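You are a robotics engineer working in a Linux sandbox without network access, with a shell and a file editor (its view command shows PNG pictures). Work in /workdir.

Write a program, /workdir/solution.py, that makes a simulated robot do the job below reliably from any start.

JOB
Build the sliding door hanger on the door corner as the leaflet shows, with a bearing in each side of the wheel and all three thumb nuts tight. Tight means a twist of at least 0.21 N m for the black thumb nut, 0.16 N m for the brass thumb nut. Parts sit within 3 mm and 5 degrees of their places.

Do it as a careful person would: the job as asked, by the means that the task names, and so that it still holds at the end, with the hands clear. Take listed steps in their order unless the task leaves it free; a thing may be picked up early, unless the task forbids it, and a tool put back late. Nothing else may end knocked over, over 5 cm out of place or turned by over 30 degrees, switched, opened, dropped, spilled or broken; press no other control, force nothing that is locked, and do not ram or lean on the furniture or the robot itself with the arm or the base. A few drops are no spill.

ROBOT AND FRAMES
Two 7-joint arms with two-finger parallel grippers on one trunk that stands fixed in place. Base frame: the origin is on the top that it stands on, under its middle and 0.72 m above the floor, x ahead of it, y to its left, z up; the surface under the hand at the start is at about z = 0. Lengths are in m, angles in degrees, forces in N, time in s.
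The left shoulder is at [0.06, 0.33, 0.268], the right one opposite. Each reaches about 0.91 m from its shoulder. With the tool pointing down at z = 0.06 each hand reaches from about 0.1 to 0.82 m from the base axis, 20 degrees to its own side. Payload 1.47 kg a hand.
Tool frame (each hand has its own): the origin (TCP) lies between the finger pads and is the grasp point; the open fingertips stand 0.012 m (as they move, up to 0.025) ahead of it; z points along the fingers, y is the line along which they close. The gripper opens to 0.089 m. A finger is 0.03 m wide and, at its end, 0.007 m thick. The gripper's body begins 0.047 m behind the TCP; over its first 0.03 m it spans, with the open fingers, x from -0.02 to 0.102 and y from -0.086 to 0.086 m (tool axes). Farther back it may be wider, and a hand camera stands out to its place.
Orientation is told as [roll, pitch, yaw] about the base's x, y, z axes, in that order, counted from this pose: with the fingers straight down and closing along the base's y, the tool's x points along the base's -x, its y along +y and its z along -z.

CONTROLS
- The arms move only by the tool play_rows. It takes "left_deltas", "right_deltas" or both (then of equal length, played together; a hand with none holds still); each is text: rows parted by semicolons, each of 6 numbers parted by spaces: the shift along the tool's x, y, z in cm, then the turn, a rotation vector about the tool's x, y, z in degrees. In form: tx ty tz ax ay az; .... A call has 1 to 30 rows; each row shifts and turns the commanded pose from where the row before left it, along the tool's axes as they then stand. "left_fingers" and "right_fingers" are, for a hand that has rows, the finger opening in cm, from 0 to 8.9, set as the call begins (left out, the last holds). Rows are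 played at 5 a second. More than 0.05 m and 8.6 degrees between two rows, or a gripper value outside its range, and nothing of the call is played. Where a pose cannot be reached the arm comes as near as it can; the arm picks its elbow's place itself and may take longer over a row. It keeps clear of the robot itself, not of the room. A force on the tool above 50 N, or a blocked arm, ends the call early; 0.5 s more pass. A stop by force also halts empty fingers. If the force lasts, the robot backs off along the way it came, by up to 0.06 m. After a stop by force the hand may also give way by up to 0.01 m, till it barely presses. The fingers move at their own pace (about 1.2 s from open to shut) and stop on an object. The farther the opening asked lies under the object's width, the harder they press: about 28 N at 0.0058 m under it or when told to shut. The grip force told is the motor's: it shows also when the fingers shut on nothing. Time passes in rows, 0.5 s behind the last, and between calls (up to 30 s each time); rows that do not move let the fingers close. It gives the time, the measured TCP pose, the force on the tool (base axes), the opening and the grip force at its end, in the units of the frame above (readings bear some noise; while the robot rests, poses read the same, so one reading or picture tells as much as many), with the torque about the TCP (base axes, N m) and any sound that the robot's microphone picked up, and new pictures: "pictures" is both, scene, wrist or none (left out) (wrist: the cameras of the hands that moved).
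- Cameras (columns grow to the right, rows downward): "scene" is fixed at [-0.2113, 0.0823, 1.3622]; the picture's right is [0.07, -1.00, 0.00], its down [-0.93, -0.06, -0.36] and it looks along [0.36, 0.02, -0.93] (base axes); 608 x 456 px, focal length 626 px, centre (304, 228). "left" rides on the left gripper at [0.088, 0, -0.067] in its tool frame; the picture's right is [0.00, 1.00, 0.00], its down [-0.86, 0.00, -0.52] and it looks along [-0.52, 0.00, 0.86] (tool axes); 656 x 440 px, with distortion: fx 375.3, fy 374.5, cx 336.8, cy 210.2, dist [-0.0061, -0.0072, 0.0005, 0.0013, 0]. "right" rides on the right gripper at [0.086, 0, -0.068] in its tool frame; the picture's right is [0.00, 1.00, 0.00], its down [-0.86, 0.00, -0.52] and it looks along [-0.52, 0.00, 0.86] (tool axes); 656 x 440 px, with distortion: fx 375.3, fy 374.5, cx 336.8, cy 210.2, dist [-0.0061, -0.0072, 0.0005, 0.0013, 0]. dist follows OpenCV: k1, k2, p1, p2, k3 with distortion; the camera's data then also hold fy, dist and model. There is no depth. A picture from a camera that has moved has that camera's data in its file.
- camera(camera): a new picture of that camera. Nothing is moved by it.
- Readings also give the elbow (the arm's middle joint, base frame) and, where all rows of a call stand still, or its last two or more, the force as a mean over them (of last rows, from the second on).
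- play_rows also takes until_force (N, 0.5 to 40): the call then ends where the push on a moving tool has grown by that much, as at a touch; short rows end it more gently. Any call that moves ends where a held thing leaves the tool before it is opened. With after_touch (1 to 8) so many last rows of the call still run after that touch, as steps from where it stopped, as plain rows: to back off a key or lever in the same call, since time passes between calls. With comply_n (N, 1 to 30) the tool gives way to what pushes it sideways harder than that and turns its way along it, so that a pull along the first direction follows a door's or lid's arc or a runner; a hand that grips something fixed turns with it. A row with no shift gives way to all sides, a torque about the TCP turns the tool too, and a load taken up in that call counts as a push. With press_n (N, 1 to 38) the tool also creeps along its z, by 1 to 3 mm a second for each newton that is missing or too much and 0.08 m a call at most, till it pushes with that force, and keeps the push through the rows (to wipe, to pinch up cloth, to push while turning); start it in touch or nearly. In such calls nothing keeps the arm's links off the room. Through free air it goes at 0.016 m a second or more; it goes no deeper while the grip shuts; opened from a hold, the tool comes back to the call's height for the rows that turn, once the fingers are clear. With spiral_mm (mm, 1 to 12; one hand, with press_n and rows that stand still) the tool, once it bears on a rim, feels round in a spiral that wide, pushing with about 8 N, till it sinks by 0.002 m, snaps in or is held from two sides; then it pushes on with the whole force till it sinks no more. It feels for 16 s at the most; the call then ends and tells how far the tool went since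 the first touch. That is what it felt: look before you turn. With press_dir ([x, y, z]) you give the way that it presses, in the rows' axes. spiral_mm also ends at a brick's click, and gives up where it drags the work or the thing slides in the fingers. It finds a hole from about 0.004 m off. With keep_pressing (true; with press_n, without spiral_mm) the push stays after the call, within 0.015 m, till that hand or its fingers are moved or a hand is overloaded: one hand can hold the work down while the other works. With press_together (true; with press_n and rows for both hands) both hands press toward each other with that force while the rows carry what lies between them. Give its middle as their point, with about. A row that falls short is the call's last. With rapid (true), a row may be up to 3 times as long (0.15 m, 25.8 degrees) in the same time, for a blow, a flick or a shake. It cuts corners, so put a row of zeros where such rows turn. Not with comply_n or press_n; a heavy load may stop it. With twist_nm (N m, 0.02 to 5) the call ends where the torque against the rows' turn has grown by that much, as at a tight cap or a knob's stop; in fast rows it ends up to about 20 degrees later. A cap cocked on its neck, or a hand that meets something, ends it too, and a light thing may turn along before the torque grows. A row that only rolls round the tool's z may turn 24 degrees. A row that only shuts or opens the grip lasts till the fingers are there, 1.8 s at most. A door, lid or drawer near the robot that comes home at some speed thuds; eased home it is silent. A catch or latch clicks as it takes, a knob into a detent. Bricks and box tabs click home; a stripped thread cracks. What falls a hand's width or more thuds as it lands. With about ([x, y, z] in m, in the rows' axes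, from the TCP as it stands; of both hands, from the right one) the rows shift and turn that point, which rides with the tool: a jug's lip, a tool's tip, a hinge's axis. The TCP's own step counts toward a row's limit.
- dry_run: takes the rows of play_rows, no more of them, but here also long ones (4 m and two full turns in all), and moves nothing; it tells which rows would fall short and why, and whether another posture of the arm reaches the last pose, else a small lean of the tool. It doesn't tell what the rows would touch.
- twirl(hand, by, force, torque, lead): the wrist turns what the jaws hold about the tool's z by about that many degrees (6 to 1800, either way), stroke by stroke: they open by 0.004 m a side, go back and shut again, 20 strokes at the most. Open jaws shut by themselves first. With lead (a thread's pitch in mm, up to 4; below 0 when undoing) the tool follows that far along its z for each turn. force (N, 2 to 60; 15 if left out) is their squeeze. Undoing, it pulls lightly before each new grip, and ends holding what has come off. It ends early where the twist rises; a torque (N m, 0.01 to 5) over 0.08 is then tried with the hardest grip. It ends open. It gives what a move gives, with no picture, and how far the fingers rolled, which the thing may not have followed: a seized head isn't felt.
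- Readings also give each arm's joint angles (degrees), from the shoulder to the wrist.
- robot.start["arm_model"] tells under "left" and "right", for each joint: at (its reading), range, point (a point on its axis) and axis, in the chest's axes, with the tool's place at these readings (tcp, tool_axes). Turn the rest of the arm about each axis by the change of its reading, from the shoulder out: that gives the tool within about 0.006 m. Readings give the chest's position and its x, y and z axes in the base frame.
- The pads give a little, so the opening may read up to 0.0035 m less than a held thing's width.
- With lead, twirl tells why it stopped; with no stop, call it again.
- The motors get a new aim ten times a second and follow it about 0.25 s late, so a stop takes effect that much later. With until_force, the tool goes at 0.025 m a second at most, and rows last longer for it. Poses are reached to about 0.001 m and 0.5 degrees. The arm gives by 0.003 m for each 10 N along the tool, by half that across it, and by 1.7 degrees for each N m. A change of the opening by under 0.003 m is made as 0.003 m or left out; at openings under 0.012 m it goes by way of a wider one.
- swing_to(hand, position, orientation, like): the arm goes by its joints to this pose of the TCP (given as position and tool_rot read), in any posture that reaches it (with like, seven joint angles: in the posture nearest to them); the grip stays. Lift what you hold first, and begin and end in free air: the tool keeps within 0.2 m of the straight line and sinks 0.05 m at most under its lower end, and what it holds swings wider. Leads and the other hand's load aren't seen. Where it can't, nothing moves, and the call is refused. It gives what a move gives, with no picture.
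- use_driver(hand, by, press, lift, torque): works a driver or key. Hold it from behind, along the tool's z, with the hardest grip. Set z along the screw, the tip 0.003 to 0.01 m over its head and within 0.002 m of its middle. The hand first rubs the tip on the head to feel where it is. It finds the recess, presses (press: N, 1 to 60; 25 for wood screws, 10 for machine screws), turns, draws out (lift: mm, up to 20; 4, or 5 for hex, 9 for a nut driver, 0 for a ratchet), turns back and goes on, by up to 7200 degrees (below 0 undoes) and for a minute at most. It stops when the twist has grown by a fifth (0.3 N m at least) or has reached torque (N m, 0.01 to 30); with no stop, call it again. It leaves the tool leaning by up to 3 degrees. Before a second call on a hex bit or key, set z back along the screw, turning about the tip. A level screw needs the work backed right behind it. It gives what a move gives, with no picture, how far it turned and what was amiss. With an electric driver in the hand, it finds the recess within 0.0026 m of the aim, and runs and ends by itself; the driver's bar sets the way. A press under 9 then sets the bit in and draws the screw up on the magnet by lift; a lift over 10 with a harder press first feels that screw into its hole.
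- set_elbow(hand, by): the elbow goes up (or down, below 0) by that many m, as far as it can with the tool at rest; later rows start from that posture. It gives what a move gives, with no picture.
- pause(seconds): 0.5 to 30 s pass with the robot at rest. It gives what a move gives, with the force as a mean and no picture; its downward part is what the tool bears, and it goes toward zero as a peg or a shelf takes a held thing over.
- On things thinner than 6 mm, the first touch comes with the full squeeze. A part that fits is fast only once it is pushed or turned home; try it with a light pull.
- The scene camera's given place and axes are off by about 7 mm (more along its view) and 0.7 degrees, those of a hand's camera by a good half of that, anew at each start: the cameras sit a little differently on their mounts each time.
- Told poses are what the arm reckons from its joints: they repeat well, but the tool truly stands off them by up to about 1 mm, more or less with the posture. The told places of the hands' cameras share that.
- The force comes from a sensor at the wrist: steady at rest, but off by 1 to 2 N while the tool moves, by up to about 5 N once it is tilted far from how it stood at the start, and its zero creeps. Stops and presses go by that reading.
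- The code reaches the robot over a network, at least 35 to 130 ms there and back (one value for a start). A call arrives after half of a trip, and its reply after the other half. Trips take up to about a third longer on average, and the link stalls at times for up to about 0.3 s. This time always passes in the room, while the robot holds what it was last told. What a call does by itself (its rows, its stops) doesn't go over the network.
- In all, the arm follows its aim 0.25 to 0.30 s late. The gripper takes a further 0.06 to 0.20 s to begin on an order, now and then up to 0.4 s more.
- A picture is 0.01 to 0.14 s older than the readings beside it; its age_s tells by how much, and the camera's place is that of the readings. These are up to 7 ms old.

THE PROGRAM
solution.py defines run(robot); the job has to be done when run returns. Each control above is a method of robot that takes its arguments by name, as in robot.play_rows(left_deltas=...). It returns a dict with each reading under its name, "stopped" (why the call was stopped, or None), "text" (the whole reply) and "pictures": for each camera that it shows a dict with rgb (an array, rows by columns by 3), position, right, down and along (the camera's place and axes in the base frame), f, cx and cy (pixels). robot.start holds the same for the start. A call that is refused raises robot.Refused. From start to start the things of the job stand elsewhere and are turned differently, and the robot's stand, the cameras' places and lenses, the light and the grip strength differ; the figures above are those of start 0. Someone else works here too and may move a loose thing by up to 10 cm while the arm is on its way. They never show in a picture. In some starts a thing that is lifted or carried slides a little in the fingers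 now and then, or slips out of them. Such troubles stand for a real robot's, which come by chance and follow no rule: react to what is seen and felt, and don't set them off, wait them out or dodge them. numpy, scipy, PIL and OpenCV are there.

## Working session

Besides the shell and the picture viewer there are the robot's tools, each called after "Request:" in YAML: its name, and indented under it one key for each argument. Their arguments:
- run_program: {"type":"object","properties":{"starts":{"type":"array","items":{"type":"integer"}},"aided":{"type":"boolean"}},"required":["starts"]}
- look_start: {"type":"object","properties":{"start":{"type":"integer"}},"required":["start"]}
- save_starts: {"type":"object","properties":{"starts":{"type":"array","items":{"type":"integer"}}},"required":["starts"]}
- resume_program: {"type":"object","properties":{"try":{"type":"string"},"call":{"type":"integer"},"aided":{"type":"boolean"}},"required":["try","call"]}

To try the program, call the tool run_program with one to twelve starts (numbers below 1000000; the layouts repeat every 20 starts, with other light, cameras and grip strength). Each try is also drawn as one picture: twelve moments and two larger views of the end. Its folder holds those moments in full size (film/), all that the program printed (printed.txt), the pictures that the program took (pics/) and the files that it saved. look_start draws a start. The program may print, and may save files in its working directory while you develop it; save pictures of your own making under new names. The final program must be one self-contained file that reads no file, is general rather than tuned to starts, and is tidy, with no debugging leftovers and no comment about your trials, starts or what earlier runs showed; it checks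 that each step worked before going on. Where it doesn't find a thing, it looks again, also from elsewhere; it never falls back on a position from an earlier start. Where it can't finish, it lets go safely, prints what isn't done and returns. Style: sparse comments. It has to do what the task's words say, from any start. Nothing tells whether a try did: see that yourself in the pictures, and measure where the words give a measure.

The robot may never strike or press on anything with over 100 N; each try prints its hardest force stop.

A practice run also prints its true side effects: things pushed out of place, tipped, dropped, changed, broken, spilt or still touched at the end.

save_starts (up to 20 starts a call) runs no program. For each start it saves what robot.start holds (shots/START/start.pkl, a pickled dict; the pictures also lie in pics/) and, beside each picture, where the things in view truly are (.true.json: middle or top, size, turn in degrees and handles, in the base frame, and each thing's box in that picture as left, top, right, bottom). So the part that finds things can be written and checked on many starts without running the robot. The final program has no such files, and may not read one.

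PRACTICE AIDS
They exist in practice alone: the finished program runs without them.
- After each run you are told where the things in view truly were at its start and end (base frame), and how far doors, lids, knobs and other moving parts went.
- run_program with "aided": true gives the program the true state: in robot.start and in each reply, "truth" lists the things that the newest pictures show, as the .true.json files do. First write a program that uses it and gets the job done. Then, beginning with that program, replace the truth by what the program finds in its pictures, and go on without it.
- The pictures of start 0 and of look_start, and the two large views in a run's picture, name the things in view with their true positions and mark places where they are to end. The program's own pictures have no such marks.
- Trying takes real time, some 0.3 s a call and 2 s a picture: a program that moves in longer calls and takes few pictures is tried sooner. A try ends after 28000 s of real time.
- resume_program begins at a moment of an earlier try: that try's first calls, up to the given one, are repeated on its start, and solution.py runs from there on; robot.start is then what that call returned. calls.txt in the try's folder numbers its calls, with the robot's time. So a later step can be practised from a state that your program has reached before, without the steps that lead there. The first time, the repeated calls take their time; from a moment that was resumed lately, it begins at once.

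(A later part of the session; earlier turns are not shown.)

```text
 right cmd [ 0.34 -0.11  0.3 ] err mm [-0.4  0.1  0.4] [0.1, -0.2, -6.7] j [92.6, -35.1, -41.8, 127.5, -23.0, 80.8, -113.0] F [0.0, -0.1, 0.0] T [0.03, -0.01, 0.0] 0.0887 0.1 t 17.3
 right cmd [ 0.47 -0.08  0.31] err mm [0.5 0.3 0.6] [0.2, -0.1, -179.8] j [43.7, 0.4, -12.4, 102.8, 0.0, 77.0, 31.1] F [0.3, 0.0, -0.2] T [0.0, 0.05, 0.0] 0.0887 0.2 t 25.5
still right cmd [ 0.47 -0.08  0.31] err mm [0.1 0.2 0.4] [0.2, -0.1, -179.9] j [43.7, 0.3, -12.4, 103.0, 0.0, 76.9, 31.3] F [0.2, 0.0, -0.2] T [0.0, 0.03, 0.0] 0.0887 0.1 t 26.3
 right cmd [ 0.3  -0.52  0.3 ] err mm [1.3 0.9 0.3] [0.0, 0.0, 141.7] j [15.8, -46.5, -37.4, 134.1, -26.3, 86.3, 28.2] F [0.3, 0.1, -0.3] T [0.0, 0.04, -0.01] 0.0887 0.0 t 30.0
 left cmd [0.32 0.42 0.3 ] err mm [-0.1  0.1  0.3] [-0.1, 0.0, 67.7] j [-19.3, -40.8, 0.1, 139.8, 0.1, 80.9, -131.5] F [0.4, 0.2, 0.1] T [-0.03, 0.06, 0.0] 0.0887 0.0 t 30.8
 left cmd [0.34 0.11 0.3 ] err mm [-0.5 -0.6 -0.1] [-0.1, 0.0, -83.2] j [-52.2, -65.5, 52.9, 123.5, 48.2, 103.3, 87.8] F [-0.1, 0.1, 0.1] T [-0.01, -0.03, -0.01] 0.0887 0.1 t 39.3
 left cmd [0.47 0.08 0.31] err mm [-0.3 -0.1  0.6] [0.1, -0.2, 179.8] j [-24.5, 0.3, 55.9, 103.1, 0.0, 76.8, 31.3] F [-0.2, -0.4, 0.2] T [0.06, -0.04, 0.0] 0.0887 0.1 t 49.4
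still left cmd [0.47 0.08 0.31] err mm [-0.5  0.2  0.4] [0.1, -0.2, 179.7] j [-24.5, 0.2, 55.9, 103.2, 0.0, 76.8, 31.1] F [-0.1, -0.2, 0.1] T [0.03, -0.01, 0.0] 0.0887 0.0 t 50.2
 left cmd [0.3  0.52 0.3 ] err mm [ 0.6 -0.1  0.8] [-0.2, -0.1, -141.5] j [-46.2, -34.2, 6.2, 135.5, 3.3, 78.6, -3.3] F [0.0, 0.1, -0.2] T [0.0, 0.0, -0.01] 0.0887 0.0 t 53.8

start 106: the program ran to its end; ended at 54 s after 44 calls; force stops 0; side effects: none; picture: runs/010_start106/film.png
truly, at the start (base frame, m): axle bolt middle [0.357, -0.344, 0.03], turned 40.0 degrees; ball bearing middle [0.412, -0.347, 0.004], turned 128.0 degrees; ball bearing middle [0.278, -0.302, 0.004], turned -120.0 degrees; grooved wheel middle [0.356, -0.278, 0.011], turned 179.0 degrees; steel spacer middle [0.463, -0.379, 0.005], turned 73.0 degrees; hanger strap middle [0.164, -0.066, 0.021], turned -67.0 degrees; black thumb nut middle [0.529, 0.279, 0.006], turned 111.0 degrees; brass thumb nut middle [0.386, 0.167, 0.006], turned -106.0 degrees; leaflet middle [0.653, -0.122, 0.133], turned -93.0 degrees; strap rest middle [0.165, -0.067, 0.009], turned -67.0 degrees; washer board middle [0.264, 0.309, 0.014], turned -107.0 degrees
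truly, at the end (base frame, m): axle bolt middle [0.357, -0.344, 0.03], turned 40.0 degrees; ball bearing middle [0.412, -0.347, 0.004], turned 128.0 degrees; ball bearing middle [0.278, -0.302, 0.004], turned -120.0 degrees; grooved wheel middle [0.356, -0.278, 0.011], turned 179.0 degrees; steel spacer middle [0.463, -0.379, 0.005], turned 73.0 degrees; hanger strap middle [0.164, -0.066, 0.021], turned -67.0 degrees; black washer middle [0.243, 0.378, 0.024], turned -107.0 degrees; black washer middle [0.226, 0.32, 0.024], turned -107.0 degrees; brass washer middle [0.208, 0.263, 0.024], turned -107.0 degrees; black thumb nut middle [0.185, 0.164, 0.006], turned -67.0 degrees; black thumb nut middle [0.529, 0.279, 0.006], turned 111.0 degrees; brass thumb nut middle [0.386, 0.167, 0.006], turned -106.0 degrees; washer board middle [0.264, 0.309, 0.014], turned -107.0 degrees
swing left cmd [0.32 0.44 0.32] err mm [-0.1  0.5 -0.6] [-0.2, 0.2, 68.0] j [-20.6, -38.9, -1.9, 135.5, -0.9, 83.3, -134.0] F [0.0, -0.1, 0.2] T [0.01, 0.0, 0.01] 0.0888 0.1 t 2.0
swing right cmd [ 0.32 -0.44  0.32] err mm [ 0.1  0.4 -0.1] [0.0, -0.1, 22.2] j [-24.8, -38.9, 1.3, 135.5, 0.9, 83.3, 133.9] F [0.4, 0.1, -0.5] T [-0.02, 0.07, 0.0] 0.0888 0.0 t 8.1
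 right cmd [ 0.32 -0.42  0.3 ] err mm [-0.5 -0.2  0. ] [0.0, 0.0, 22.3] j [-24.0, -40.9, 3.5, 139.9, 2.3, 81.0, 136.0] F [0.7, 0.2, -0.2] T [-0.04, 0.11, 0.0] 0.0888 0.1 t 9.0
 right cmd [ 0.34 -0.11  0.3 ] err mm [ 0.2  0.4 -0.2] [0.0, -0.1, -7.0] j [93.3, -35.1, -42.4, 127.3, -23.3, 80.9, -112.6] F [0.3, 0.0, -0.5] T [0.0, 0.04, 0.01] 0.0888 0.1 t 17.4
 right cmd [ 0.47 -0.08  0.31] err mm [0.3 0.  0.6] [-0.1, -0.1, -179.9] j [43.3, 0.2, -12.0, 103.1, 0.1, 76.7, 31.1] F [0.5, -0.3, -0.4] T [0.03, 0.08, 0.0] 0.0888 0.2 t 26.1
still right cmd [ 0.47 -0.08  0.31] err mm [ 0.1 -0.1  0.6] [-0.1, -0.1, -180.0] j [43.3, 0.1, -12.0, 103.2, 0.1, 76.7, 31.2] F [0.4, -0.1, -0.3] T [0.01, 0.05, 0.0] 0.0888 0.0 t 26.9
 right cmd [ 0.3  -0.52  0.3 ] err mm [-0.1 -0.2  0.5] [-0.1, -0.2, 141.6] j [15.7, -46.5, -37.6, 133.9, -26.2, 86.5, 28.0] F [0.5, 0.0, -0.1] T [-0.01, 0.07, 0.01] 0.0888 0.0 t 30.0
 left cmd [0.32 0.42 0.3 ] err mm [0.4 0.  0.3] [-0.1, 0.0, 67.9] j [-19.3, -40.7, 0.1, 139.7, 0.1, 80.9, -131.4] F [0.1, 0.4, 0.2] T [-0.07, 0.01, -0.01] 0.0888 0.0 t 30.8
 left cmd [0.34 0.11 0.3 ] err mm [-0.9  0.   0. ] [0.2, 0.0, -83.2] j [-52.5, -66.3, 52.8, 123.6, 48.6, 103.6, 87.3] F [0.0, 0.3, 0.1] T [-0.05, 0.01, -0.01] 0.0888 0.0 t 39.8
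 left cmd [0.47 0.08 0.31] err mm [-0.6 -0.3  1.3] [0.0, 0.1, 179.9] j [-25.1, 0.1, 56.5, 103.2, -0.1, 76.7, 31.4] F [-0.5, -0.2, 0.1] T [0.02, -0.07, 0.0] 0.0888 0.0 t 50.0
still left cmd [0.47 0.08 0.31] err mm [-0.7  0.1  1. ] [0.0, 0.1, 179.8] j [-25.1, 0.0, 56.5, 103.3, 0.0, 76.7, 31.2] F [-0.3, 0.0, -0.2] T [-0.02, -0.05, 0.0] 0.0888 0.1 t 50.9
 left cmd [0.3  0.52 0.3 ] err mm [-0.4  0.8  0.7] [0.0, 0.1, -141.6] j [-45.9, -34.4, 5.6, 135.7, 3.2, 78.5, -3.5] F [-0.1, -0.3, -0.1] T [0.03, -0.02, -0.01] 0.0888 0.0 t 54.0

start 107: the program ran to its end; ended at 55 s after 44 calls; force stops 0; side effects: none; picture: runs/010_start107/film.png
truly, at the start (base frame, m): ball bearing middle [0.522, -0.106, 0.004], turned 12.0 degrees; ball bearing middle [0.173, 0.102, 0.004], turned 77.0 degrees; grooved wheel middle [0.414, -0.13, 0.011], turned -163.0 degrees; steel spacer middle [0.246, 0.005, 0.005], turned -55.0 degrees; hanger strap middle [0.251, 0.164, 0.021], turned -83.0 degrees; black washer middle [0.376, 0.494, 0.024], turned -91.0 degrees; black washer middle [0.375, 0.434, 0.024], turned -91.0 degrees; brass washer middle [0.374, 0.374, 0.024], turned -91.0 degrees; black thumb nut middle [0.556, 0.334, 0.006], turned 149.0 degrees; black thumb nut middle [0.508, 0.602, 0.006], turned 2.0 degrees; brass thumb nut middle [0.236, 0.393, 0.006], turned -16.0 degrees; leaflet middle [0.711, 0.171, 0.133], turned -93.0 degrees; washer board middle [0.415, 0.434, 0.014], turned -91.0 degrees; strap rest middle [0.251, 0.164, 0.009], turned -83.0 degrees
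truly, at the end (base frame, m): axle bolt middle [0.168, -0.209, 0.03], turned -109.0 degrees; ball bearing middle [0.522, -0.106, 0.004], turned 12.0 degrees; ball bearing middle [0.173, 0.102, 0.004], turned 77.0 degrees; grooved wheel middle [0.414, -0.13, 0.011], turned -163.0 degrees; steel spacer middle [0.246, 0.005, 0.005], turned -55.0 degrees; hanger strap middle [0.251, 0.164, 0.021], turned -83.0 degrees; black washer middle [0.376, 0.494, 0.024], turned -91.0 degrees; black washer middle [0.375, 0.434, 0.024], turned -91.0 degrees; brass washer middle [0.374, 0.374, 0.024], turned -91.0 degrees; black thumb nut middle [0.556, 0.334, 0.006], turned 149.0 degrees; black thumb nut middle [0.508, 0.602, 0.006], turned 2.0 degrees; brass thumb nut middle [0.236, 0.393, 0.006], turned -16.0 degrees; washer board middle [0.415, 0.434, 0.014], turned -91.0 degrees
swing left cmd [0.32 0.44 0.32] err mm [-0.2  0.1  0.2] [-0.1, 0.2, 68.0] j [-20.6, -38.8, -1.8, 135.3, -1.0, 83.5, -133.8] F [0.4, -0.2, 0.3] T [0.04, 0.06, 0.01] 0.0887 0.2 t 2.4
swing right cmd [ 0.32 -0.44  0.32] err mm [-0.1 -0.1 -0.1] [-0.2, 0.1, 21.9] j [-24.1, -38.9, 0.9, 135.5, 0.4, 83.3, 134.6] F [-0.3, 0.0, 0.2] T [0.01, -0.04, 0.0] 0.0887 0.1 t 8.6
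 right cmd [ 0.32 -0.42  0.3 ] err mm [-0.2 -0.2 -0.3] [-0.2, 0.2, 22.0] j [-23.3, -40.8, 3.1, 139.9, 1.8, 80.9, 136.8] F [-0.2, -0.1, 0.1] T [0.02, -0.02, 0.0] 0.0887 0.1 t 9.4
 right cmd [ 0.34 -0.11  0.3 ] err mm [-0.6  0.7  0.2] [0.1, 0.2, -6.8] j [93.5, -35.2, -42.5, 127.2, -23.1, 81.1, -112.8] F [0.0, -0.1, 0.1] T [0.01, 0.0, 0.0] 0.0887 0.0 t 17.7
 right cmd [ 0.47 -0.08  0.31] err mm [ 0.2  0.4 -0.1] [0.0, -0.1, -179.7] j [42.7, 0.3, -11.4, 103.1, 0.1, 76.7, 31.1] F [0.0, 0.1, 0.2] T [-0.02, 0.0, 0.0] 0.0887 0.1 t 25.8
still right cmd [ 0.47 -0.08  0.31] err mm [0.3 0.2 0. ] [0.0, 0.0, -179.8] j [42.7, 0.2, -11.4, 103.1, 0.1, 76.7, 31.2] F [0.1, -0.2, 0.2] T [0.02, 0.02, 0.0] 0.0887 0.1 t 26.6
 right cmd [ 0.3  -0.52  0.3 ] err mm [-0.7 -0.7  0.2] [-0.1, -0.1, 141.6] j [15.8, -46.9, -37.7, 134.0, -26.4, 86.6, 28.0] F [0.6, 0.2, 0.3] T [-0.03, 0.06, -0.01] 0.0887 0.2 t 29.5
 left cmd [0.32 0.42 0.3 ] err mm [0.2 0.  0.5] [0.0, 0.0, 67.9] j [-19.3, -40.7, 0.1, 139.7, 0.1, 81.0, -131.3] F [0.6, -0.3, 0.2] T [0.04, 0.09, 0.0] 0.0887 0.0 t 30.3
 left cmd [0.34 0.11 0.3 ] err mm [ 0.4  0.6 -0.4] [0.1, 0.1, -83.0] j [-52.8, -66.2, 52.9, 123.5, 48.6, 103.6, 87.4] F [0.5, -0.2, -0.3] T [0.04, 0.07, 0.0] 0.0887 0.1 t 39.5
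 left cmd [0.47 0.08 0.31] err mm [-0.1 -0.2  1.1] [0.1, -0.2, 179.8] j [-25.4, 0.4, 57.0, 103.0, -0.2, 76.9, 31.4] F [-0.4, -0.3, -0.2] T [0.03, -0.06, 0.0] 0.0887 0.0 t 50.3
still left cmd [0.47 0.08 0.31] err mm [-0.2  0.1  0.9] [0.0, -0.1, 179.7] j [-25.5, 0.3, 56.9, 103.1, -0.1, 76.8, 31.2] F [-0.5, -0.4, -0.4] T [0.06, -0.08, 0.0] 0.0887 0.1 t 51.1
 left cmd [0.3  0.52 0.3 ] err mm [ 0.3 -0.9  1.3] [0.1, 0.0, -141.9] j [-46.3, -34.4, 6.1, 135.6, 3.7, 78.7, -3.9] F [0.7, -0.3, 0.0] T [0.04, 0.1, 0.01] 0.0887 0.1 t 54.7

start 108: the program ran to its end; ended at 54 s after 44 calls; force stops 0; side effects: none; picture: runs/010_start108/film.png
truly, at the start (base frame, m): axle bolt middle [0.438, -0.204, 0.03], turned -63.0 degrees; ball bearing middle [0.344, -0.267, 0.004], turned -174.0 degrees; grooved wheel middle [0.197, -0.281, 0.011], turned 94.0 degrees; steel spacer middle [0.294, -0.213, 0.005], turned -3.0 degrees; hanger strap middle [0.221, -0.008, 0.021], turned -74.0 degrees; black washer middle [0.36, 0.39, 0.024], turned -90.0 degrees; black washer middle [0.36, 0.33, 0.024], turned -90.0 degrees; brass washer middle [0.36, 0.27, 0.024], turned -90.0 degrees; black thumb nut middle [0.276, 0.209, 0.006], turned 45.0 degrees; black thumb nut middle [0.333, 0.466, 0.006], turned -46.0 degrees; brass thumb nut middle [0.191, 0.232, 0.006], turned 56.0 degrees; strap rest middle [0.221, -0.008, 0.009], turned -74.0 degrees; washer board middle [0.4, 0.33, 0.014], turned -90.0 degrees; leaflet middle [0.684, 0.145, 0.133], turned -79.0 degrees
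truly, at the end (base frame, m): axle bolt middle [0.438, -0.204, 0.03], turned -63.0 degrees; ball bearing middle [0.344, -0.267, 0.004], turned -174.0 degrees; ball bearing middle [0.339, -0.455, 0.004], turned 43.0 degrees; grooved wheel middle [0.197, -0.281, 0.011], turned 94.0 degrees; steel spacer middle [0.294, -0.213, 0.005], turned -3.0 degrees; hanger strap middle [0.221, -0.008, 0.021], turned -74.0 degrees; black washer middle [0.36, 0.39, 0.024], turned -90.0 degrees; black washer middle [0.36, 0.33, 0.024], turned -90.0 degrees; brass washer middle [0.36, 0.27, 0.024], turned -90.0 degrees; black thumb nut middle [0.276, 0.209, 0.006], turned 45.0 degrees; black thumb nut middle [0.333, 0.466, 0.006], turned -46.0 degrees; brass thumb nut middle [0.191, 0.232, 0.006], turned 56.0 degrees; washer board middle [0.4, 0.33, 0.014], turned -90.0 degrees
swing left cmd [0.32 0.44 0.32] err mm [ 0.2  0.2 -0.4] [0.2, 0.2, 67.8] j [-20.4, -38.5, -1.7, 135.2, -1.1, 83.6, -133.8] F [0.0, 0.3, 0.3] T [-0.05, 0.01, 0.01] 0.0887 0.1 t 2.4
swing right cmd [ 0.32 -0.44  0.32] err mm [0.3 0.1 0.4] [-0.1, 0.0, 22.0] j [-23.5, -38.8, 0.5, 135.4, 0.3, 83.3, 134.8] F [0.1, -0.2, 0.5] T [0.03, 0.02, 0.0] 0.0887 0.1 t 8.5
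 right cmd [ 0.32 -0.42  0.3 ] err mm [-0.4  0.  -0.1] [-0.1, 0.0, 22.1] j [-22.7, -40.9, 2.6, 139.9, 1.7, 80.9, 136.9] F [0.5, -0.2, 0.4] T [0.04, 0.07, 0.01] 0.0887 0.2 t 9.3
 right cmd [ 0.34 -0.11  0.3 ] err mm [-0.5  0.7  0. ] [0.0, 0.0, -6.7] j [92.6, -34.7, -41.9, 127.3, -22.6, 80.8, -113.2] F [-0.3, -0.1, 0.3] T [0.03, -0.04, 0.01] 0.0887 0.1 t 17.6
 right cmd [ 0.47 -0.08  0.31] err mm [1.  0.1 0.7] [0.0, -0.1, 179.9] j [42.2, 0.4, -11.0, 102.8, 0.1, 76.9, 31.4] F [0.4, 0.0, 0.1] T [0.01, 0.06, 0.0] 0.0887 0.1 t 25.7
still right cmd [ 0.47 -0.08  0.31] err mm [-0.4 -0.3  0.2] [0.1, -0.2, 180.0] j [42.3, 0.2, -10.9, 103.2, 0.0, 76.9, 31.4] F [0.4, 0.1, 0.0] T [-0.01, 0.06, 0.01] 0.0887 0.0 t 26.5
 right cmd [ 0.3  -0.52  0.3 ] err mm [1.  0.1 0.8] [0.0, 0.0, 141.6] j [15.9, -46.6, -37.6, 133.9, -26.4, 86.4, 28.3] F [0.2, 0.0, 0.3] T [0.0, 0.04, 0.0] 0.0887 0.0 t 30.1
 left cmd [0.32 0.42 0.3 ] err mm [-0.1  0.7 -0.1] [0.2, 0.0, 67.8] j [-19.2, -40.5, 0.0, 139.7, -0.1, 81.0, -131.3] F [0.6, 0.6, -0.1] T [-0.07, 0.08, 0.01] 0.0887 0.0 t 30.9
 left cmd [0.34 0.11 0.3 ] err mm [-0.3 -0.3  0.2] [0.0, -0.2, -83.3] j [-52.2, -65.5, 52.9, 123.6, 48.3, 103.2, 87.6] F [-0.1, 0.5, -0.6] T [-0.05, -0.02, 0.0] 0.0887 0.2 t 39.5
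 left cmd [0.47 0.08 0.31] err mm [0.2 0.1 0.7] [0.0, 0.0, -179.9] j [-23.9, 0.3, 55.4, 103.1, -0.2, 76.7, 31.6] F [-0.3, 0.3, -0.1] T [-0.05, -0.05, 0.01] 0.0887 0.0 t 49.4
still left cmd [0.47 0.08 0.31] err mm [0.  0.3 0.6] [0.0, 0.0, 180.0] j [-24.0, 0.1, 55.3, 103.2, -0.1, 76.7, 31.4] F [-0.3, 0.4, -0.3] T [-0.05, -0.05, 0.01] 0.0887 0.1 t 50.2
 left cmd [0.3  0.52 0.3 ] err mm [ 0.3 -0.4  1.1] [0.0, -0.1, -141.7] j [-46.2, -34.3, 6.1, 135.5, 3.5, 78.7, -3.6] F [-0.3, -0.1, -0.2] T [0.02, -0.05, 0.01] 0.0887 0.1 t 53.8

start 109: the program ran to its end; ended at 55 s after 44 calls; force stops 0; side effects: none; picture: runs/010_start109/film.png
truly, at the start (base frame, m): axle bolt middle [0.099, -0.22, 0.03], turned -177.0 degrees; ball bearing middle [0.508, -0.11, 0.004], turned 70.0 degrees; ball bearing middle [0.366, -0.274, 0.004], turned -5.0 degrees; grooved wheel middle [0.316, -0.393, 0.011], turned -106.0 degrees; steel spacer middle [0.49, -0.277, 0.005], turned -30.0 degrees; hanger strap middle [0.213, -0.064, 0.021], turned -83.0 degrees; black washer middle [0.298, 0.331, 0.024], turned -88.0 degrees; black washer middle [0.3, 0.271, 0.024], turned -88.0 degrees; brass washer middle [0.302, 0.211, 0.024], turned -88.0 degrees; black thumb nut middle [0.166, 0.143, 0.006], turned -172.0 degrees; black thumb nut middle [0.154, 0.349, 0.006], turned -23.0 degrees; brass thumb nut middle [0.486, 0.307, 0.006], turned 75.0 degrees; washer board middle [0.34, 0.272, 0.014], turned -88.0 degrees; leaflet middle [0.651, 0.002, 0.133], turned -91.0 degrees; strap rest middle [0.213, -0.064, 0.009], turned -83.0 degrees
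truly, at the end (base frame, m): axle bolt middle [0.099, -0.22, 0.03], turned -177.0 degrees; ball bearing middle [0.508, -0.11, 0.004], turned 70.0 degrees; ball bearing middle [0.366, -0.274, 0.004], turned -5.0 degrees; grooved wheel middle [0.316, -0.393, 0.011], turned -106.0 degrees; steel spacer middle [0.49, -0.277, 0.005], turned -30.0 degrees; hanger strap middle [0.213, -0.064, 0.021], turned -83.0 degrees; black washer middle [0.298, 0.331, 0.024], turned -88.0 degrees; black washer middle [0.3, 0.271, 0.024], turned -88.0 degrees; brass washer middle [0.302, 0.211, 0.024], turned -88.0 degrees; black thumb nut middle [0.166, 0.143, 0.006], turned -172.0 degrees; black thumb nut middle [0.154, 0.349, 0.006], turned -23.0 degrees; brass thumb nut middle [0.486, 0.307, 0.006], turned 75.0 degrees; washer board middle [0.34, 0.272, 0.014], turned -88.0 degrees
swing left cmd [0.32 0.44 0.32] err mm [ 0.   0.5 -0.3] [0.2, 0.0, 67.9] j [-20.5, -38.7, -1.7, 135.4, -1.2, 83.4, -133.8] F [-0.2, 0.1, -0.1] T [-0.01, -0.02, -0.01] 0.0889 0.2 t 2.2
swing right cmd [ 0.32 -0.44  0.32] err mm [ 0.  -0.2 -0.1] [0.0, 0.0, 21.9] j [-24.7, -38.8, 1.2, 135.4, 0.8, 83.4, 134.3] F [0.1, 0.1, 0.0] T [-0.01, 0.01, 0.01] 0.0889 0.1 t 8.3
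 right cmd [ 0.32 -0.42  0.3 ] err mm [-0.1 -0.2  0.2] [0.0, 0.0, 21.9] j [-23.9, -40.9, 3.5, 139.8, 2.2, 81.0, 136.5] F [-0.1, 0.1, 0.2] T [-0.01, -0.02, -0.01] 0.0889 0.1 t 9.2
 right cmd [ 0.34 -0.11  0.3 ] err mm [-0.4  0.3 -0.6] [-0.1, 0.1, -6.9] j [93.4, -35.1, -42.4, 127.2, -23.0, 81.1, -112.7] F [-0.1, -0.2, -0.3] T [0.03, -0.01, 0.0] 0.0889 0.1 t 17.8
 right cmd [ 0.47 -0.08  0.31] err mm [-0.2  0.1 -0.1] [0.1, 0.0, -179.7] j [43.5, 0.2, -12.1, 103.2, -0.1, 76.7, 31.1] F [0.0, 0.0, -0.1] T [0.0, 0.0, 0.0] 0.0889 0.0 t 26.4
still right cmd [ 0.47 -0.08  0.31] err mm [-0.3  0.2 -0.1] [0.1, 0.0, -179.8] j [43.5, 0.1, -12.1, 103.3, -0.1, 76.7, 31.3] F [-0.3, 0.0, -0.1] T [-0.01, -0.04, -0.01] 0.0889 0.0 t 27.2
 right cmd [ 0.3  -0.52  0.3 ] err mm [-0.4 -0.2  0.2] [-0.1, 0.1, 141.4] j [15.7, -46.9, -37.5, 134.2, -26.5, 86.3, 28.4] F [0.1, 0.1, -0.2] T [-0.01, 0.03, 0.0] 0.0889 0.0 t 30.3
 left cmd [0.32 0.42 0.3 ] err mm [ 0.   0.  -0.5] [0.2, 0.0, 67.9] j [-19.2, -40.6, 0.2, 139.8, 0.0, 80.9, -131.2] F [-0.2, 0.3, -0.1] T [-0.04, -0.02, 0.0] 0.0889 0.1 t 31.2
 left cmd [0.34 0.11 0.3 ] err mm [-0.7 -0.3 -0.2] [0.0, 0.3, -83.3] j [-52.7, -66.1, 53.0, 123.3, 48.4, 103.7, 87.3] F [0.1, 0.2, 0.0] T [-0.03, 0.02, 0.0] 0.0889 0.1 t 40.3
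 left cmd [0.47 0.08 0.31] err mm [ 0.2 -0.2  1.4] [0.0, -0.1, 179.8] j [-24.6, 0.5, 56.2, 102.9, -0.4, 77.0, 31.5] F [-0.2, 0.0, 0.2] T [0.0, -0.01, -0.01] 0.0889 0.1 t 50.7
still left cmd [0.47 0.08 0.31] err mm [0.3 0.2 1.2] [-0.1, -0.2, 179.9] j [-24.6, 0.5, 56.1, 102.9, -0.4, 77.0, 31.5] F [-0.1, 0.1, 0.1] T [0.0, 0.01, -0.01] 0.0889 0.1 t 51.5
 left cmd [0.3  0.52 0.3 ] err mm [-0.2  0.2  1.3] [0.1, 0.1, -141.7] j [-45.8, -34.4, 5.5, 135.6, 3.3, 78.6, -3.6] F [-0.1, 0.1, 0.3] T [-0.01, -0.02, -0.01] 0.0889 0.1 t 55.3

start 110: the program ran to its end; ended at 53 s after 44 calls; force stops 0; side effects: none; picture: runs/010_start110/film.png
truly, at the start (base frame, m): axle bolt middle [0.491, -0.027, 0.03], turned 66.0 degrees; ball bearing middle [0.418, -0.338, 0.004], turned -121.0 degrees; ball bearing middle [0.13, -0.406, 0.004], turned 33.0 degrees; grooved wheel middle [0.302, -0.383, 0.011], turned -90.0 degrees; steel spacer middle [0.327, -0.55, 0.005], turned -32.0 degrees; hanger strap middle [0.203, -0.192, 0.021], turned -86.0 degrees; black washer middle [0.307, 0.255, 0.024], turned -89.0 degrees; black washer middle [0.308, 0.195, 0.024], turned -89.0 degrees; brass washer middle [0.309, 0.135, 0.024], turned -89.0 degrees; black thumb nut middle [0.553, 0.193, 0.006], turned 50.0 degrees; black thumb nut middle [0.189, 0.069, 0.006], turned -123.0 degrees; brass thumb nut middle [0.367, 0.206, 0.018], turned -125.0 degrees; washer board middle [0.348, 0.196, 0.014], turned -89.0 degrees; strap rest middle [0.203, -0.192, 0.009], turned -86.0 degrees; leaflet middle [0.64, -0.067, 0.133], turned -96.0 degrees
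truly, at the end (base frame, m): axle bolt middle [0.491, -0.027, 0.03], turned 66.0 degrees; ball bearing middle [0.418, -0.338, 0.004], turned -121.0 degrees; ball bearing middle [0.13, -0.406, 0.004], turned 33.0 degrees; grooved wheel middle [0.302, -0.383, 0.011], turned -90.0 degrees; steel spacer middle [0.327, -0.55, 0.005], turned -32.0 degrees; hanger strap middle [0.203, -0.192, 0.021], turned -86.0 degrees; black washer middle [0.307, 0.255, 0.024], turned -89.0 degrees; black washer middle [0.308, 0.195, 0.024], turned -89.0 degrees; brass washer middle [0.309, 0.135, 0.024], turned -89.0 degrees; black thumb nut middle [0.553, 0.193, 0.006], turned 50.0 degrees; black thumb nut middle [0.189, 0.069, 0.006], turned -123.0 degrees; brass thumb nut middle [0.367, 0.206, 0.018], turned -125.0 degrees; washer board middle [0.348, 0.196, 0.014], turned -89.0 degrees
swing left cmd [0.32 0.44 0.32] err mm [-0.1 -0.3 -0.6] [0.0, 0.1, 67.8] j [-20.5, -38.9, -1.7, 135.5, -1.0, 83.5, -133.9] F [-0.3, 0.0, 0.0] T [0.0, -0.04, -0.01] 0.0888 0.0 t 2.4
swing right cmd [ 0.32 -0.44  0.32] err mm [-0.1  0.1  0.3] [0.0, -0.2, 22.2] j [-24.2, -39.0, 0.8, 135.5, 0.7, 83.4, 134.1] F [-0.2, 0.1, 0.1] T [-0.01, -0.02, 0.0] 0.0888 0.1 t 8.5
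 right cmd [ 0.32 -0.42  0.3 ] err mm [-0.1  0.4 -0.1] [0.0, -0.1, 22.3] j [-23.4, -40.9, 3.1, 139.9, 2.1, 80.9, 136.3] F [0.1, 0.2, 0.1] T [-0.03, 0.03, 0.01] 0.0888 0.1 t 9.2
 right cmd [ 0.34 -0.11  0.3 ] err mm [-1.   0.7 -0.3] [0.0, 0.1, -6.5] j [92.9, -34.9, -42.1, 127.3, -22.7, 80.9, -113.3] F [-0.1, 0.0, 0.2] T [0.0, -0.02, 0.0] 0.0888 0.1 t 17.5
 right cmd [ 0.47 -0.08  0.31] err mm [-0.2 -0.2  1.1] [0.0, 0.1, -179.9] j [44.4, 0.0, -13.1, 103.3, 0.0, 76.6, 31.2] F [-0.3, 0.1, 0.3] T [-0.01, -0.05, 0.0] 0.0888 0.0 t 25.6
still right cmd [ 0.47 -0.08  0.31] err mm [-0.3 -0.2  0.6] [0.0, 0.1, -180.0] j [44.5, 0.0, -13.1, 103.4, 0.0, 76.5, 31.4] F [-0.1, 0.0, 0.0] T [-0.01, -0.01, 0.0] 0.0888 0.1 t 26.4
 right cmd [ 0.3  -0.52  0.3 ] err mm [1.4 0.8 0.3] [0.2, -0.1, 141.9] j [16.0, -46.3, -37.5, 133.9, -26.3, 86.4, 28.0] F [-0.2, 0.1, 0.1] T [-0.02, -0.04, 0.0] 0.0888 0.1 t 30.1
 left cmd [0.32 0.42 0.3 ] err mm [ 0.  -0.4  0.1] [0.1, 0.0, 67.7] j [-19.2, -40.7, 0.2, 139.7, 0.0, 81.0, -131.3] F [0.2, 0.1, 0.3] T [-0.01, 0.03, 0.0] 0.0888 0.1 t 30.8
 left cmd [0.34 0.11 0.3 ] err mm [-0.4 -0.4 -0.4] [0.0, 0.2, -83.2] j [-52.8, -66.2, 53.0, 123.3, 48.5, 103.7, 87.3] F [0.1, 0.2, -0.1] T [-0.02, 0.02, 0.0] 0.0888 0.1 t 39.4
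 left cmd [0.47 0.08 0.31] err mm [0.  0.2 1.5] [0.1, -0.2, -180.0] j [-24.8, 0.3, 56.2, 103.0, -0.1, 77.0, 31.5] F [0.0, 0.0, -0.1] T [0.0, -0.01, -0.01] 0.0888 0.1 t 49.3
still left cmd [0.47 0.08 0.31] err mm [-0.2  0.4  1.4] [0.1, -0.1, 179.9] j [-24.8, 0.2, 56.2, 103.0, 0.0, 76.9, 31.3] F [0.1, 0.1, 0.0] T [-0.01, 0.01, -0.01] 0.0888 0.1 t 50.1
 left cmd [0.3  0.52 0.3 ] err mm [-0.6  0.3  1.2] [0.2, -0.2, -141.8] j [-46.5, -34.2, 6.0, 135.4, 3.7, 78.9, -4.1] F [0.0, 0.0, -0.1] T [0.01, 0.0, 0.0] 0.0888 0.1 t 53.1

start 111: the program ran to its end; ended at 55 s after 44 calls; force stops 0; side effects: none; picture: runs/010_start111/film.png
truly, at the start (base frame, m): axle bolt middle [0.344, -0.276, 0.03], turned -129.0 degrees; ball bearing middle [0.291, -0.191, 0.004], turned 175.0 degrees; ball bearing middle [0.314, -0.327, 0.004], turned -118.0 degrees; grooved wheel middle [0.411, -0.269, 0.011], turned -102.0 degrees; steel spacer middle [0.139, -0.16, 0.005], turned 156.0 degrees; hanger strap middle [0.196, 0.125, 0.021], turned -81.0 degrees; black washer middle [0.315, 0.389, 0.024], turned -91.0 degrees; black washer middle [0.314, 0.329, 0.024], turned -91.0 degrees; brass washer middle [0.313, 0.269, 0.024], turned -91.0 degrees; black thumb nut middle [0.48, 0.392, 0.006], turned 103.0 degrees; black thumb nut middle [0.232, 0.385, 0.006], turned -32.0 degrees; brass thumb nut middle [0.363, 0.295, 0.018], turned -80.0 degrees; washer board middle [0.354, 0.328, 0.014], turned -91.0 degrees; leaflet middle [0.638, 0.147, 0.133], turned -95.0 degrees; strap rest middle [0.196, 0.124, 0.009], turned -81.0 degrees
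truly, at the end (base frame, m): axle bolt middle [0.344, -0.276, 0.03], turned -129.0 degrees; ball bearing middle [0.291, -0.191, 0.004], turned 175.0 degrees; ball bearing middle [0.314, -0.327, 0.004], turned -118.0 degrees; grooved wheel middle [0.411, -0.269, 0.011], turned -102.0 degrees; steel spacer middle [0.139, -0.16, 0.005], turned 156.0 degrees; hanger strap middle [0.196, 0.125, 0.021], turned -81.0 degrees; black washer middle [0.315, 0.389, 0.024], turned -91.0 degrees; black washer middle [0.314, 0.329, 0.024], turned -91.0 degrees; brass washer middle [0.313, 0.269, 0.024], turned -91.0 degrees; black thumb nut middle [0.48, 0.392, 0.006], turned 103.0 degrees; black thumb nut middle [0.232, 0.385, 0.006], turned -32.0 degrees; brass thumb nut middle [0.363, 0.295, 0.018], turned -80.0 degrees; washer board middle [0.354, 0.328, 0.014], turned -91.0 degrees
swing left cmd [0.32 0.44 0.32] err mm [-0.7  0.1 -0.3] [0.0, 0.0, 68.1] j [-20.7, -38.9, -1.7, 135.5, -1.0, 83.4, -133.7] F [0.0, 0.0, 0.0] T [-0.01, 0.0, -0.01] 0.0887 0.1 t 1.9
swing right cmd [ 0.32 -0.44  0.32] err mm [-0.1 -0.1  0.3] [0.0, -0.3, 22.0] j [-24.8, -39.0, 1.2, 135.5, 1.0, 83.3, 133.9] F [0.0, 0.1, 0.0] T [-0.02, 0.0, 0.0] 0.0887 0.1 t 8.2
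 right cmd [ 0.32 -0.42  0.3 ] err mm [-0.1  0.2 -0.3] [0.0, -0.2, 22.1] j [-24.0, -41.0, 3.5, 139.9, 2.4, 80.9, 136.2] F [-0.4, 0.1, 0.3] T [-0.02, -0.05, 0.0] 0.0887 0.1 t 9.0
 right cmd [ 0.34 -0.11  0.3 ] err mm [-0.1 -0.1 -0.5] [0.0, -0.1, -6.8] j [93.5, -35.4, -42.5, 127.4, -23.4, 81.0, -112.7] F [0.0, 0.0, -0.1] T [0.0, 0.01, 0.0] 0.0887 0.0 t 17.4
 right cmd [ 0.47 -0.08  0.31] err mm [ 0.5 -0.1  0.9] [0.0, -0.1, -179.7] j [42.3, 0.2, -11.0, 103.0, 0.1, 76.9, 31.0] F [0.0, 0.0, 0.5] T [0.0, -0.01, 0.01] 0.0887 0.0 t 25.7
still right cmd [ 0.47 -0.08  0.31] err mm [-0.1 -0.2  0.6] [0.0, -0.1, -179.8] j [42.3, 0.1, -11.0, 103.2, 0.1, 76.8, 31.1] F [-0.1, 0.0, 0.2] T [-0.01, -0.02, 0.01] 0.0887 0.1 t 26.4
 right cmd [ 0.3  -0.52  0.3 ] err mm [1.1 0.3 0.6] [0.1, 0.0, 141.7] j [16.1, -46.6, -37.6, 133.9, -26.5, 86.5, 28.3] F [0.0, 0.2, 0.1] T [-0.04, 0.0, 0.0] 0.0887 0.1 t 30.1
 left cmd [0.32 0.42 0.3 ] err mm [-0.2  0.4 -0.3] [0.1, -0.1, 68.0] j [-19.3, -40.7, 0.2, 139.9, 0.0, 80.8, -131.2] F [0.0, 0.0, 0.0] T [-0.01, 0.02, 0.01] 0.0887 0.0 t 30.9
 left cmd [0.34 0.11 0.3 ] err mm [ 0.2  0.8 -0.3] [-0.1, 0.0, -83.0] j [-52.9, -66.1, 52.9, 123.4, 48.6, 103.8, 87.3] F [-0.1, -0.2, 0.1] T [0.02, -0.02, 0.01] 0.0887 0.1 t 40.2
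 left cmd [0.47 0.08 0.31] err mm [ 0.  -0.5  1.6] [0.1, -0.2, 179.9] j [-23.9, 0.5, 55.5, 102.8, -0.3, 77.1, 31.5] F [0.3, -0.1, -0.2] T [-0.01, 0.04, -0.02] 0.0887 0.1 t 51.0
still left cmd [0.47 0.08 0.31] err mm [-0.1 -0.2  1.5] [0.0, -0.2, 179.8] j [-23.9, 0.4, 55.4, 102.9, -0.2, 77.0, 31.3] F [0.1, -0.2, -0.1] T [0.01, 0.02, -0.01] 0.0887 0.1 t 51.8
 left cmd [0.3  0.52 0.3 ] err mm [-0.6  0.6  1.1] [0.3, 0.1, -141.8] j [-45.9, -34.4, 5.4, 135.6, 3.5, 78.6, -3.9] F [0.2, -0.3, 0.0] T [0.02, 0.03, 0.01] 0.0887 0.0 t 54.7
```

```bash
cd /workdir; ls -ld --time-style=full-iso runs/*; grep -l -E 'REFUSED|STOP' runs/*start1??/printed.txt
```

```text
drwxr-xr-x 3 agent agent 4096 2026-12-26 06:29:30.924264378 +0000 runs/002_start2
drwxr-xr-x 4 agent agent 4096 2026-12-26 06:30:49.628267697 +0000 runs/003_start0
drwxr-xr-x 4 agent agent 4096 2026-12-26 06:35:05.236278479 +0000 runs/004_start0
drwxr-xr-x 4 agent agent 4096 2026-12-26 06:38:25.628286931 +0000 runs/005_start0
drwxr-xr-x 4 agent agent 4096 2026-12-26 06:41:10.636293891 +0000 runs/006_start0
drwxr-xr-x 4 agent agent 4096 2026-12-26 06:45:06.172303825 +0000 runs/007_start0
drwxr-xr-x 4 agent agent 4096 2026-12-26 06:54:04.800326544 +0000 runs/008_start0
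drwxr-xr-x 4 agent agent 4096 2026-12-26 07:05:08.616354542 +0000 runs/009_start0
drwxr-xr-x 4 agent agent 4096 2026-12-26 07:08:32.344363135 +0000 runs/010_start100
drwxr-xr-x 4 agent agent 4096 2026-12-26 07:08:13.776362352 +0000 runs/010_start101
drwxr-xr-x 4 agent agent 4096 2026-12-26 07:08:35.508363269 +0000 runs/010_start102
drwxr-xr-x 4 agent agent 4096 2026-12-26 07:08:30.344363051 +0000 runs/010_start103
drwxr-xr-x 4 agent agent 4096 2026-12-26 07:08:50.808363914 +0000 runs/010_start104
drwxr-xr-x 4 agent agent 4096 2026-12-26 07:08:10.416362210 +0000 runs/010_start105
drwxr-xr-x 4 agent agent 4096 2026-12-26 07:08:12.120362282 +0000 runs/010_start106
drwxr-xr-x 4 agent agent 4096 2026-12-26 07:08:47.968363794 +0000 runs/010_start107
drwxr-xr-x 4 agent agent 4096 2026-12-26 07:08:50.148363886 +0000 runs/010_start108
drwxr-xr-x 4 agent agent 4096 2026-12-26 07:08:50.892363917 +0000 runs/010_start109
drwxr-xr-x 4 agent agent 4096 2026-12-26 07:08:29.412363011 +0000 runs/010_start110
drwxr-xr-x 4 agent agent 4096 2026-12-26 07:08:09.964362191 +0000 runs/010_start111
```

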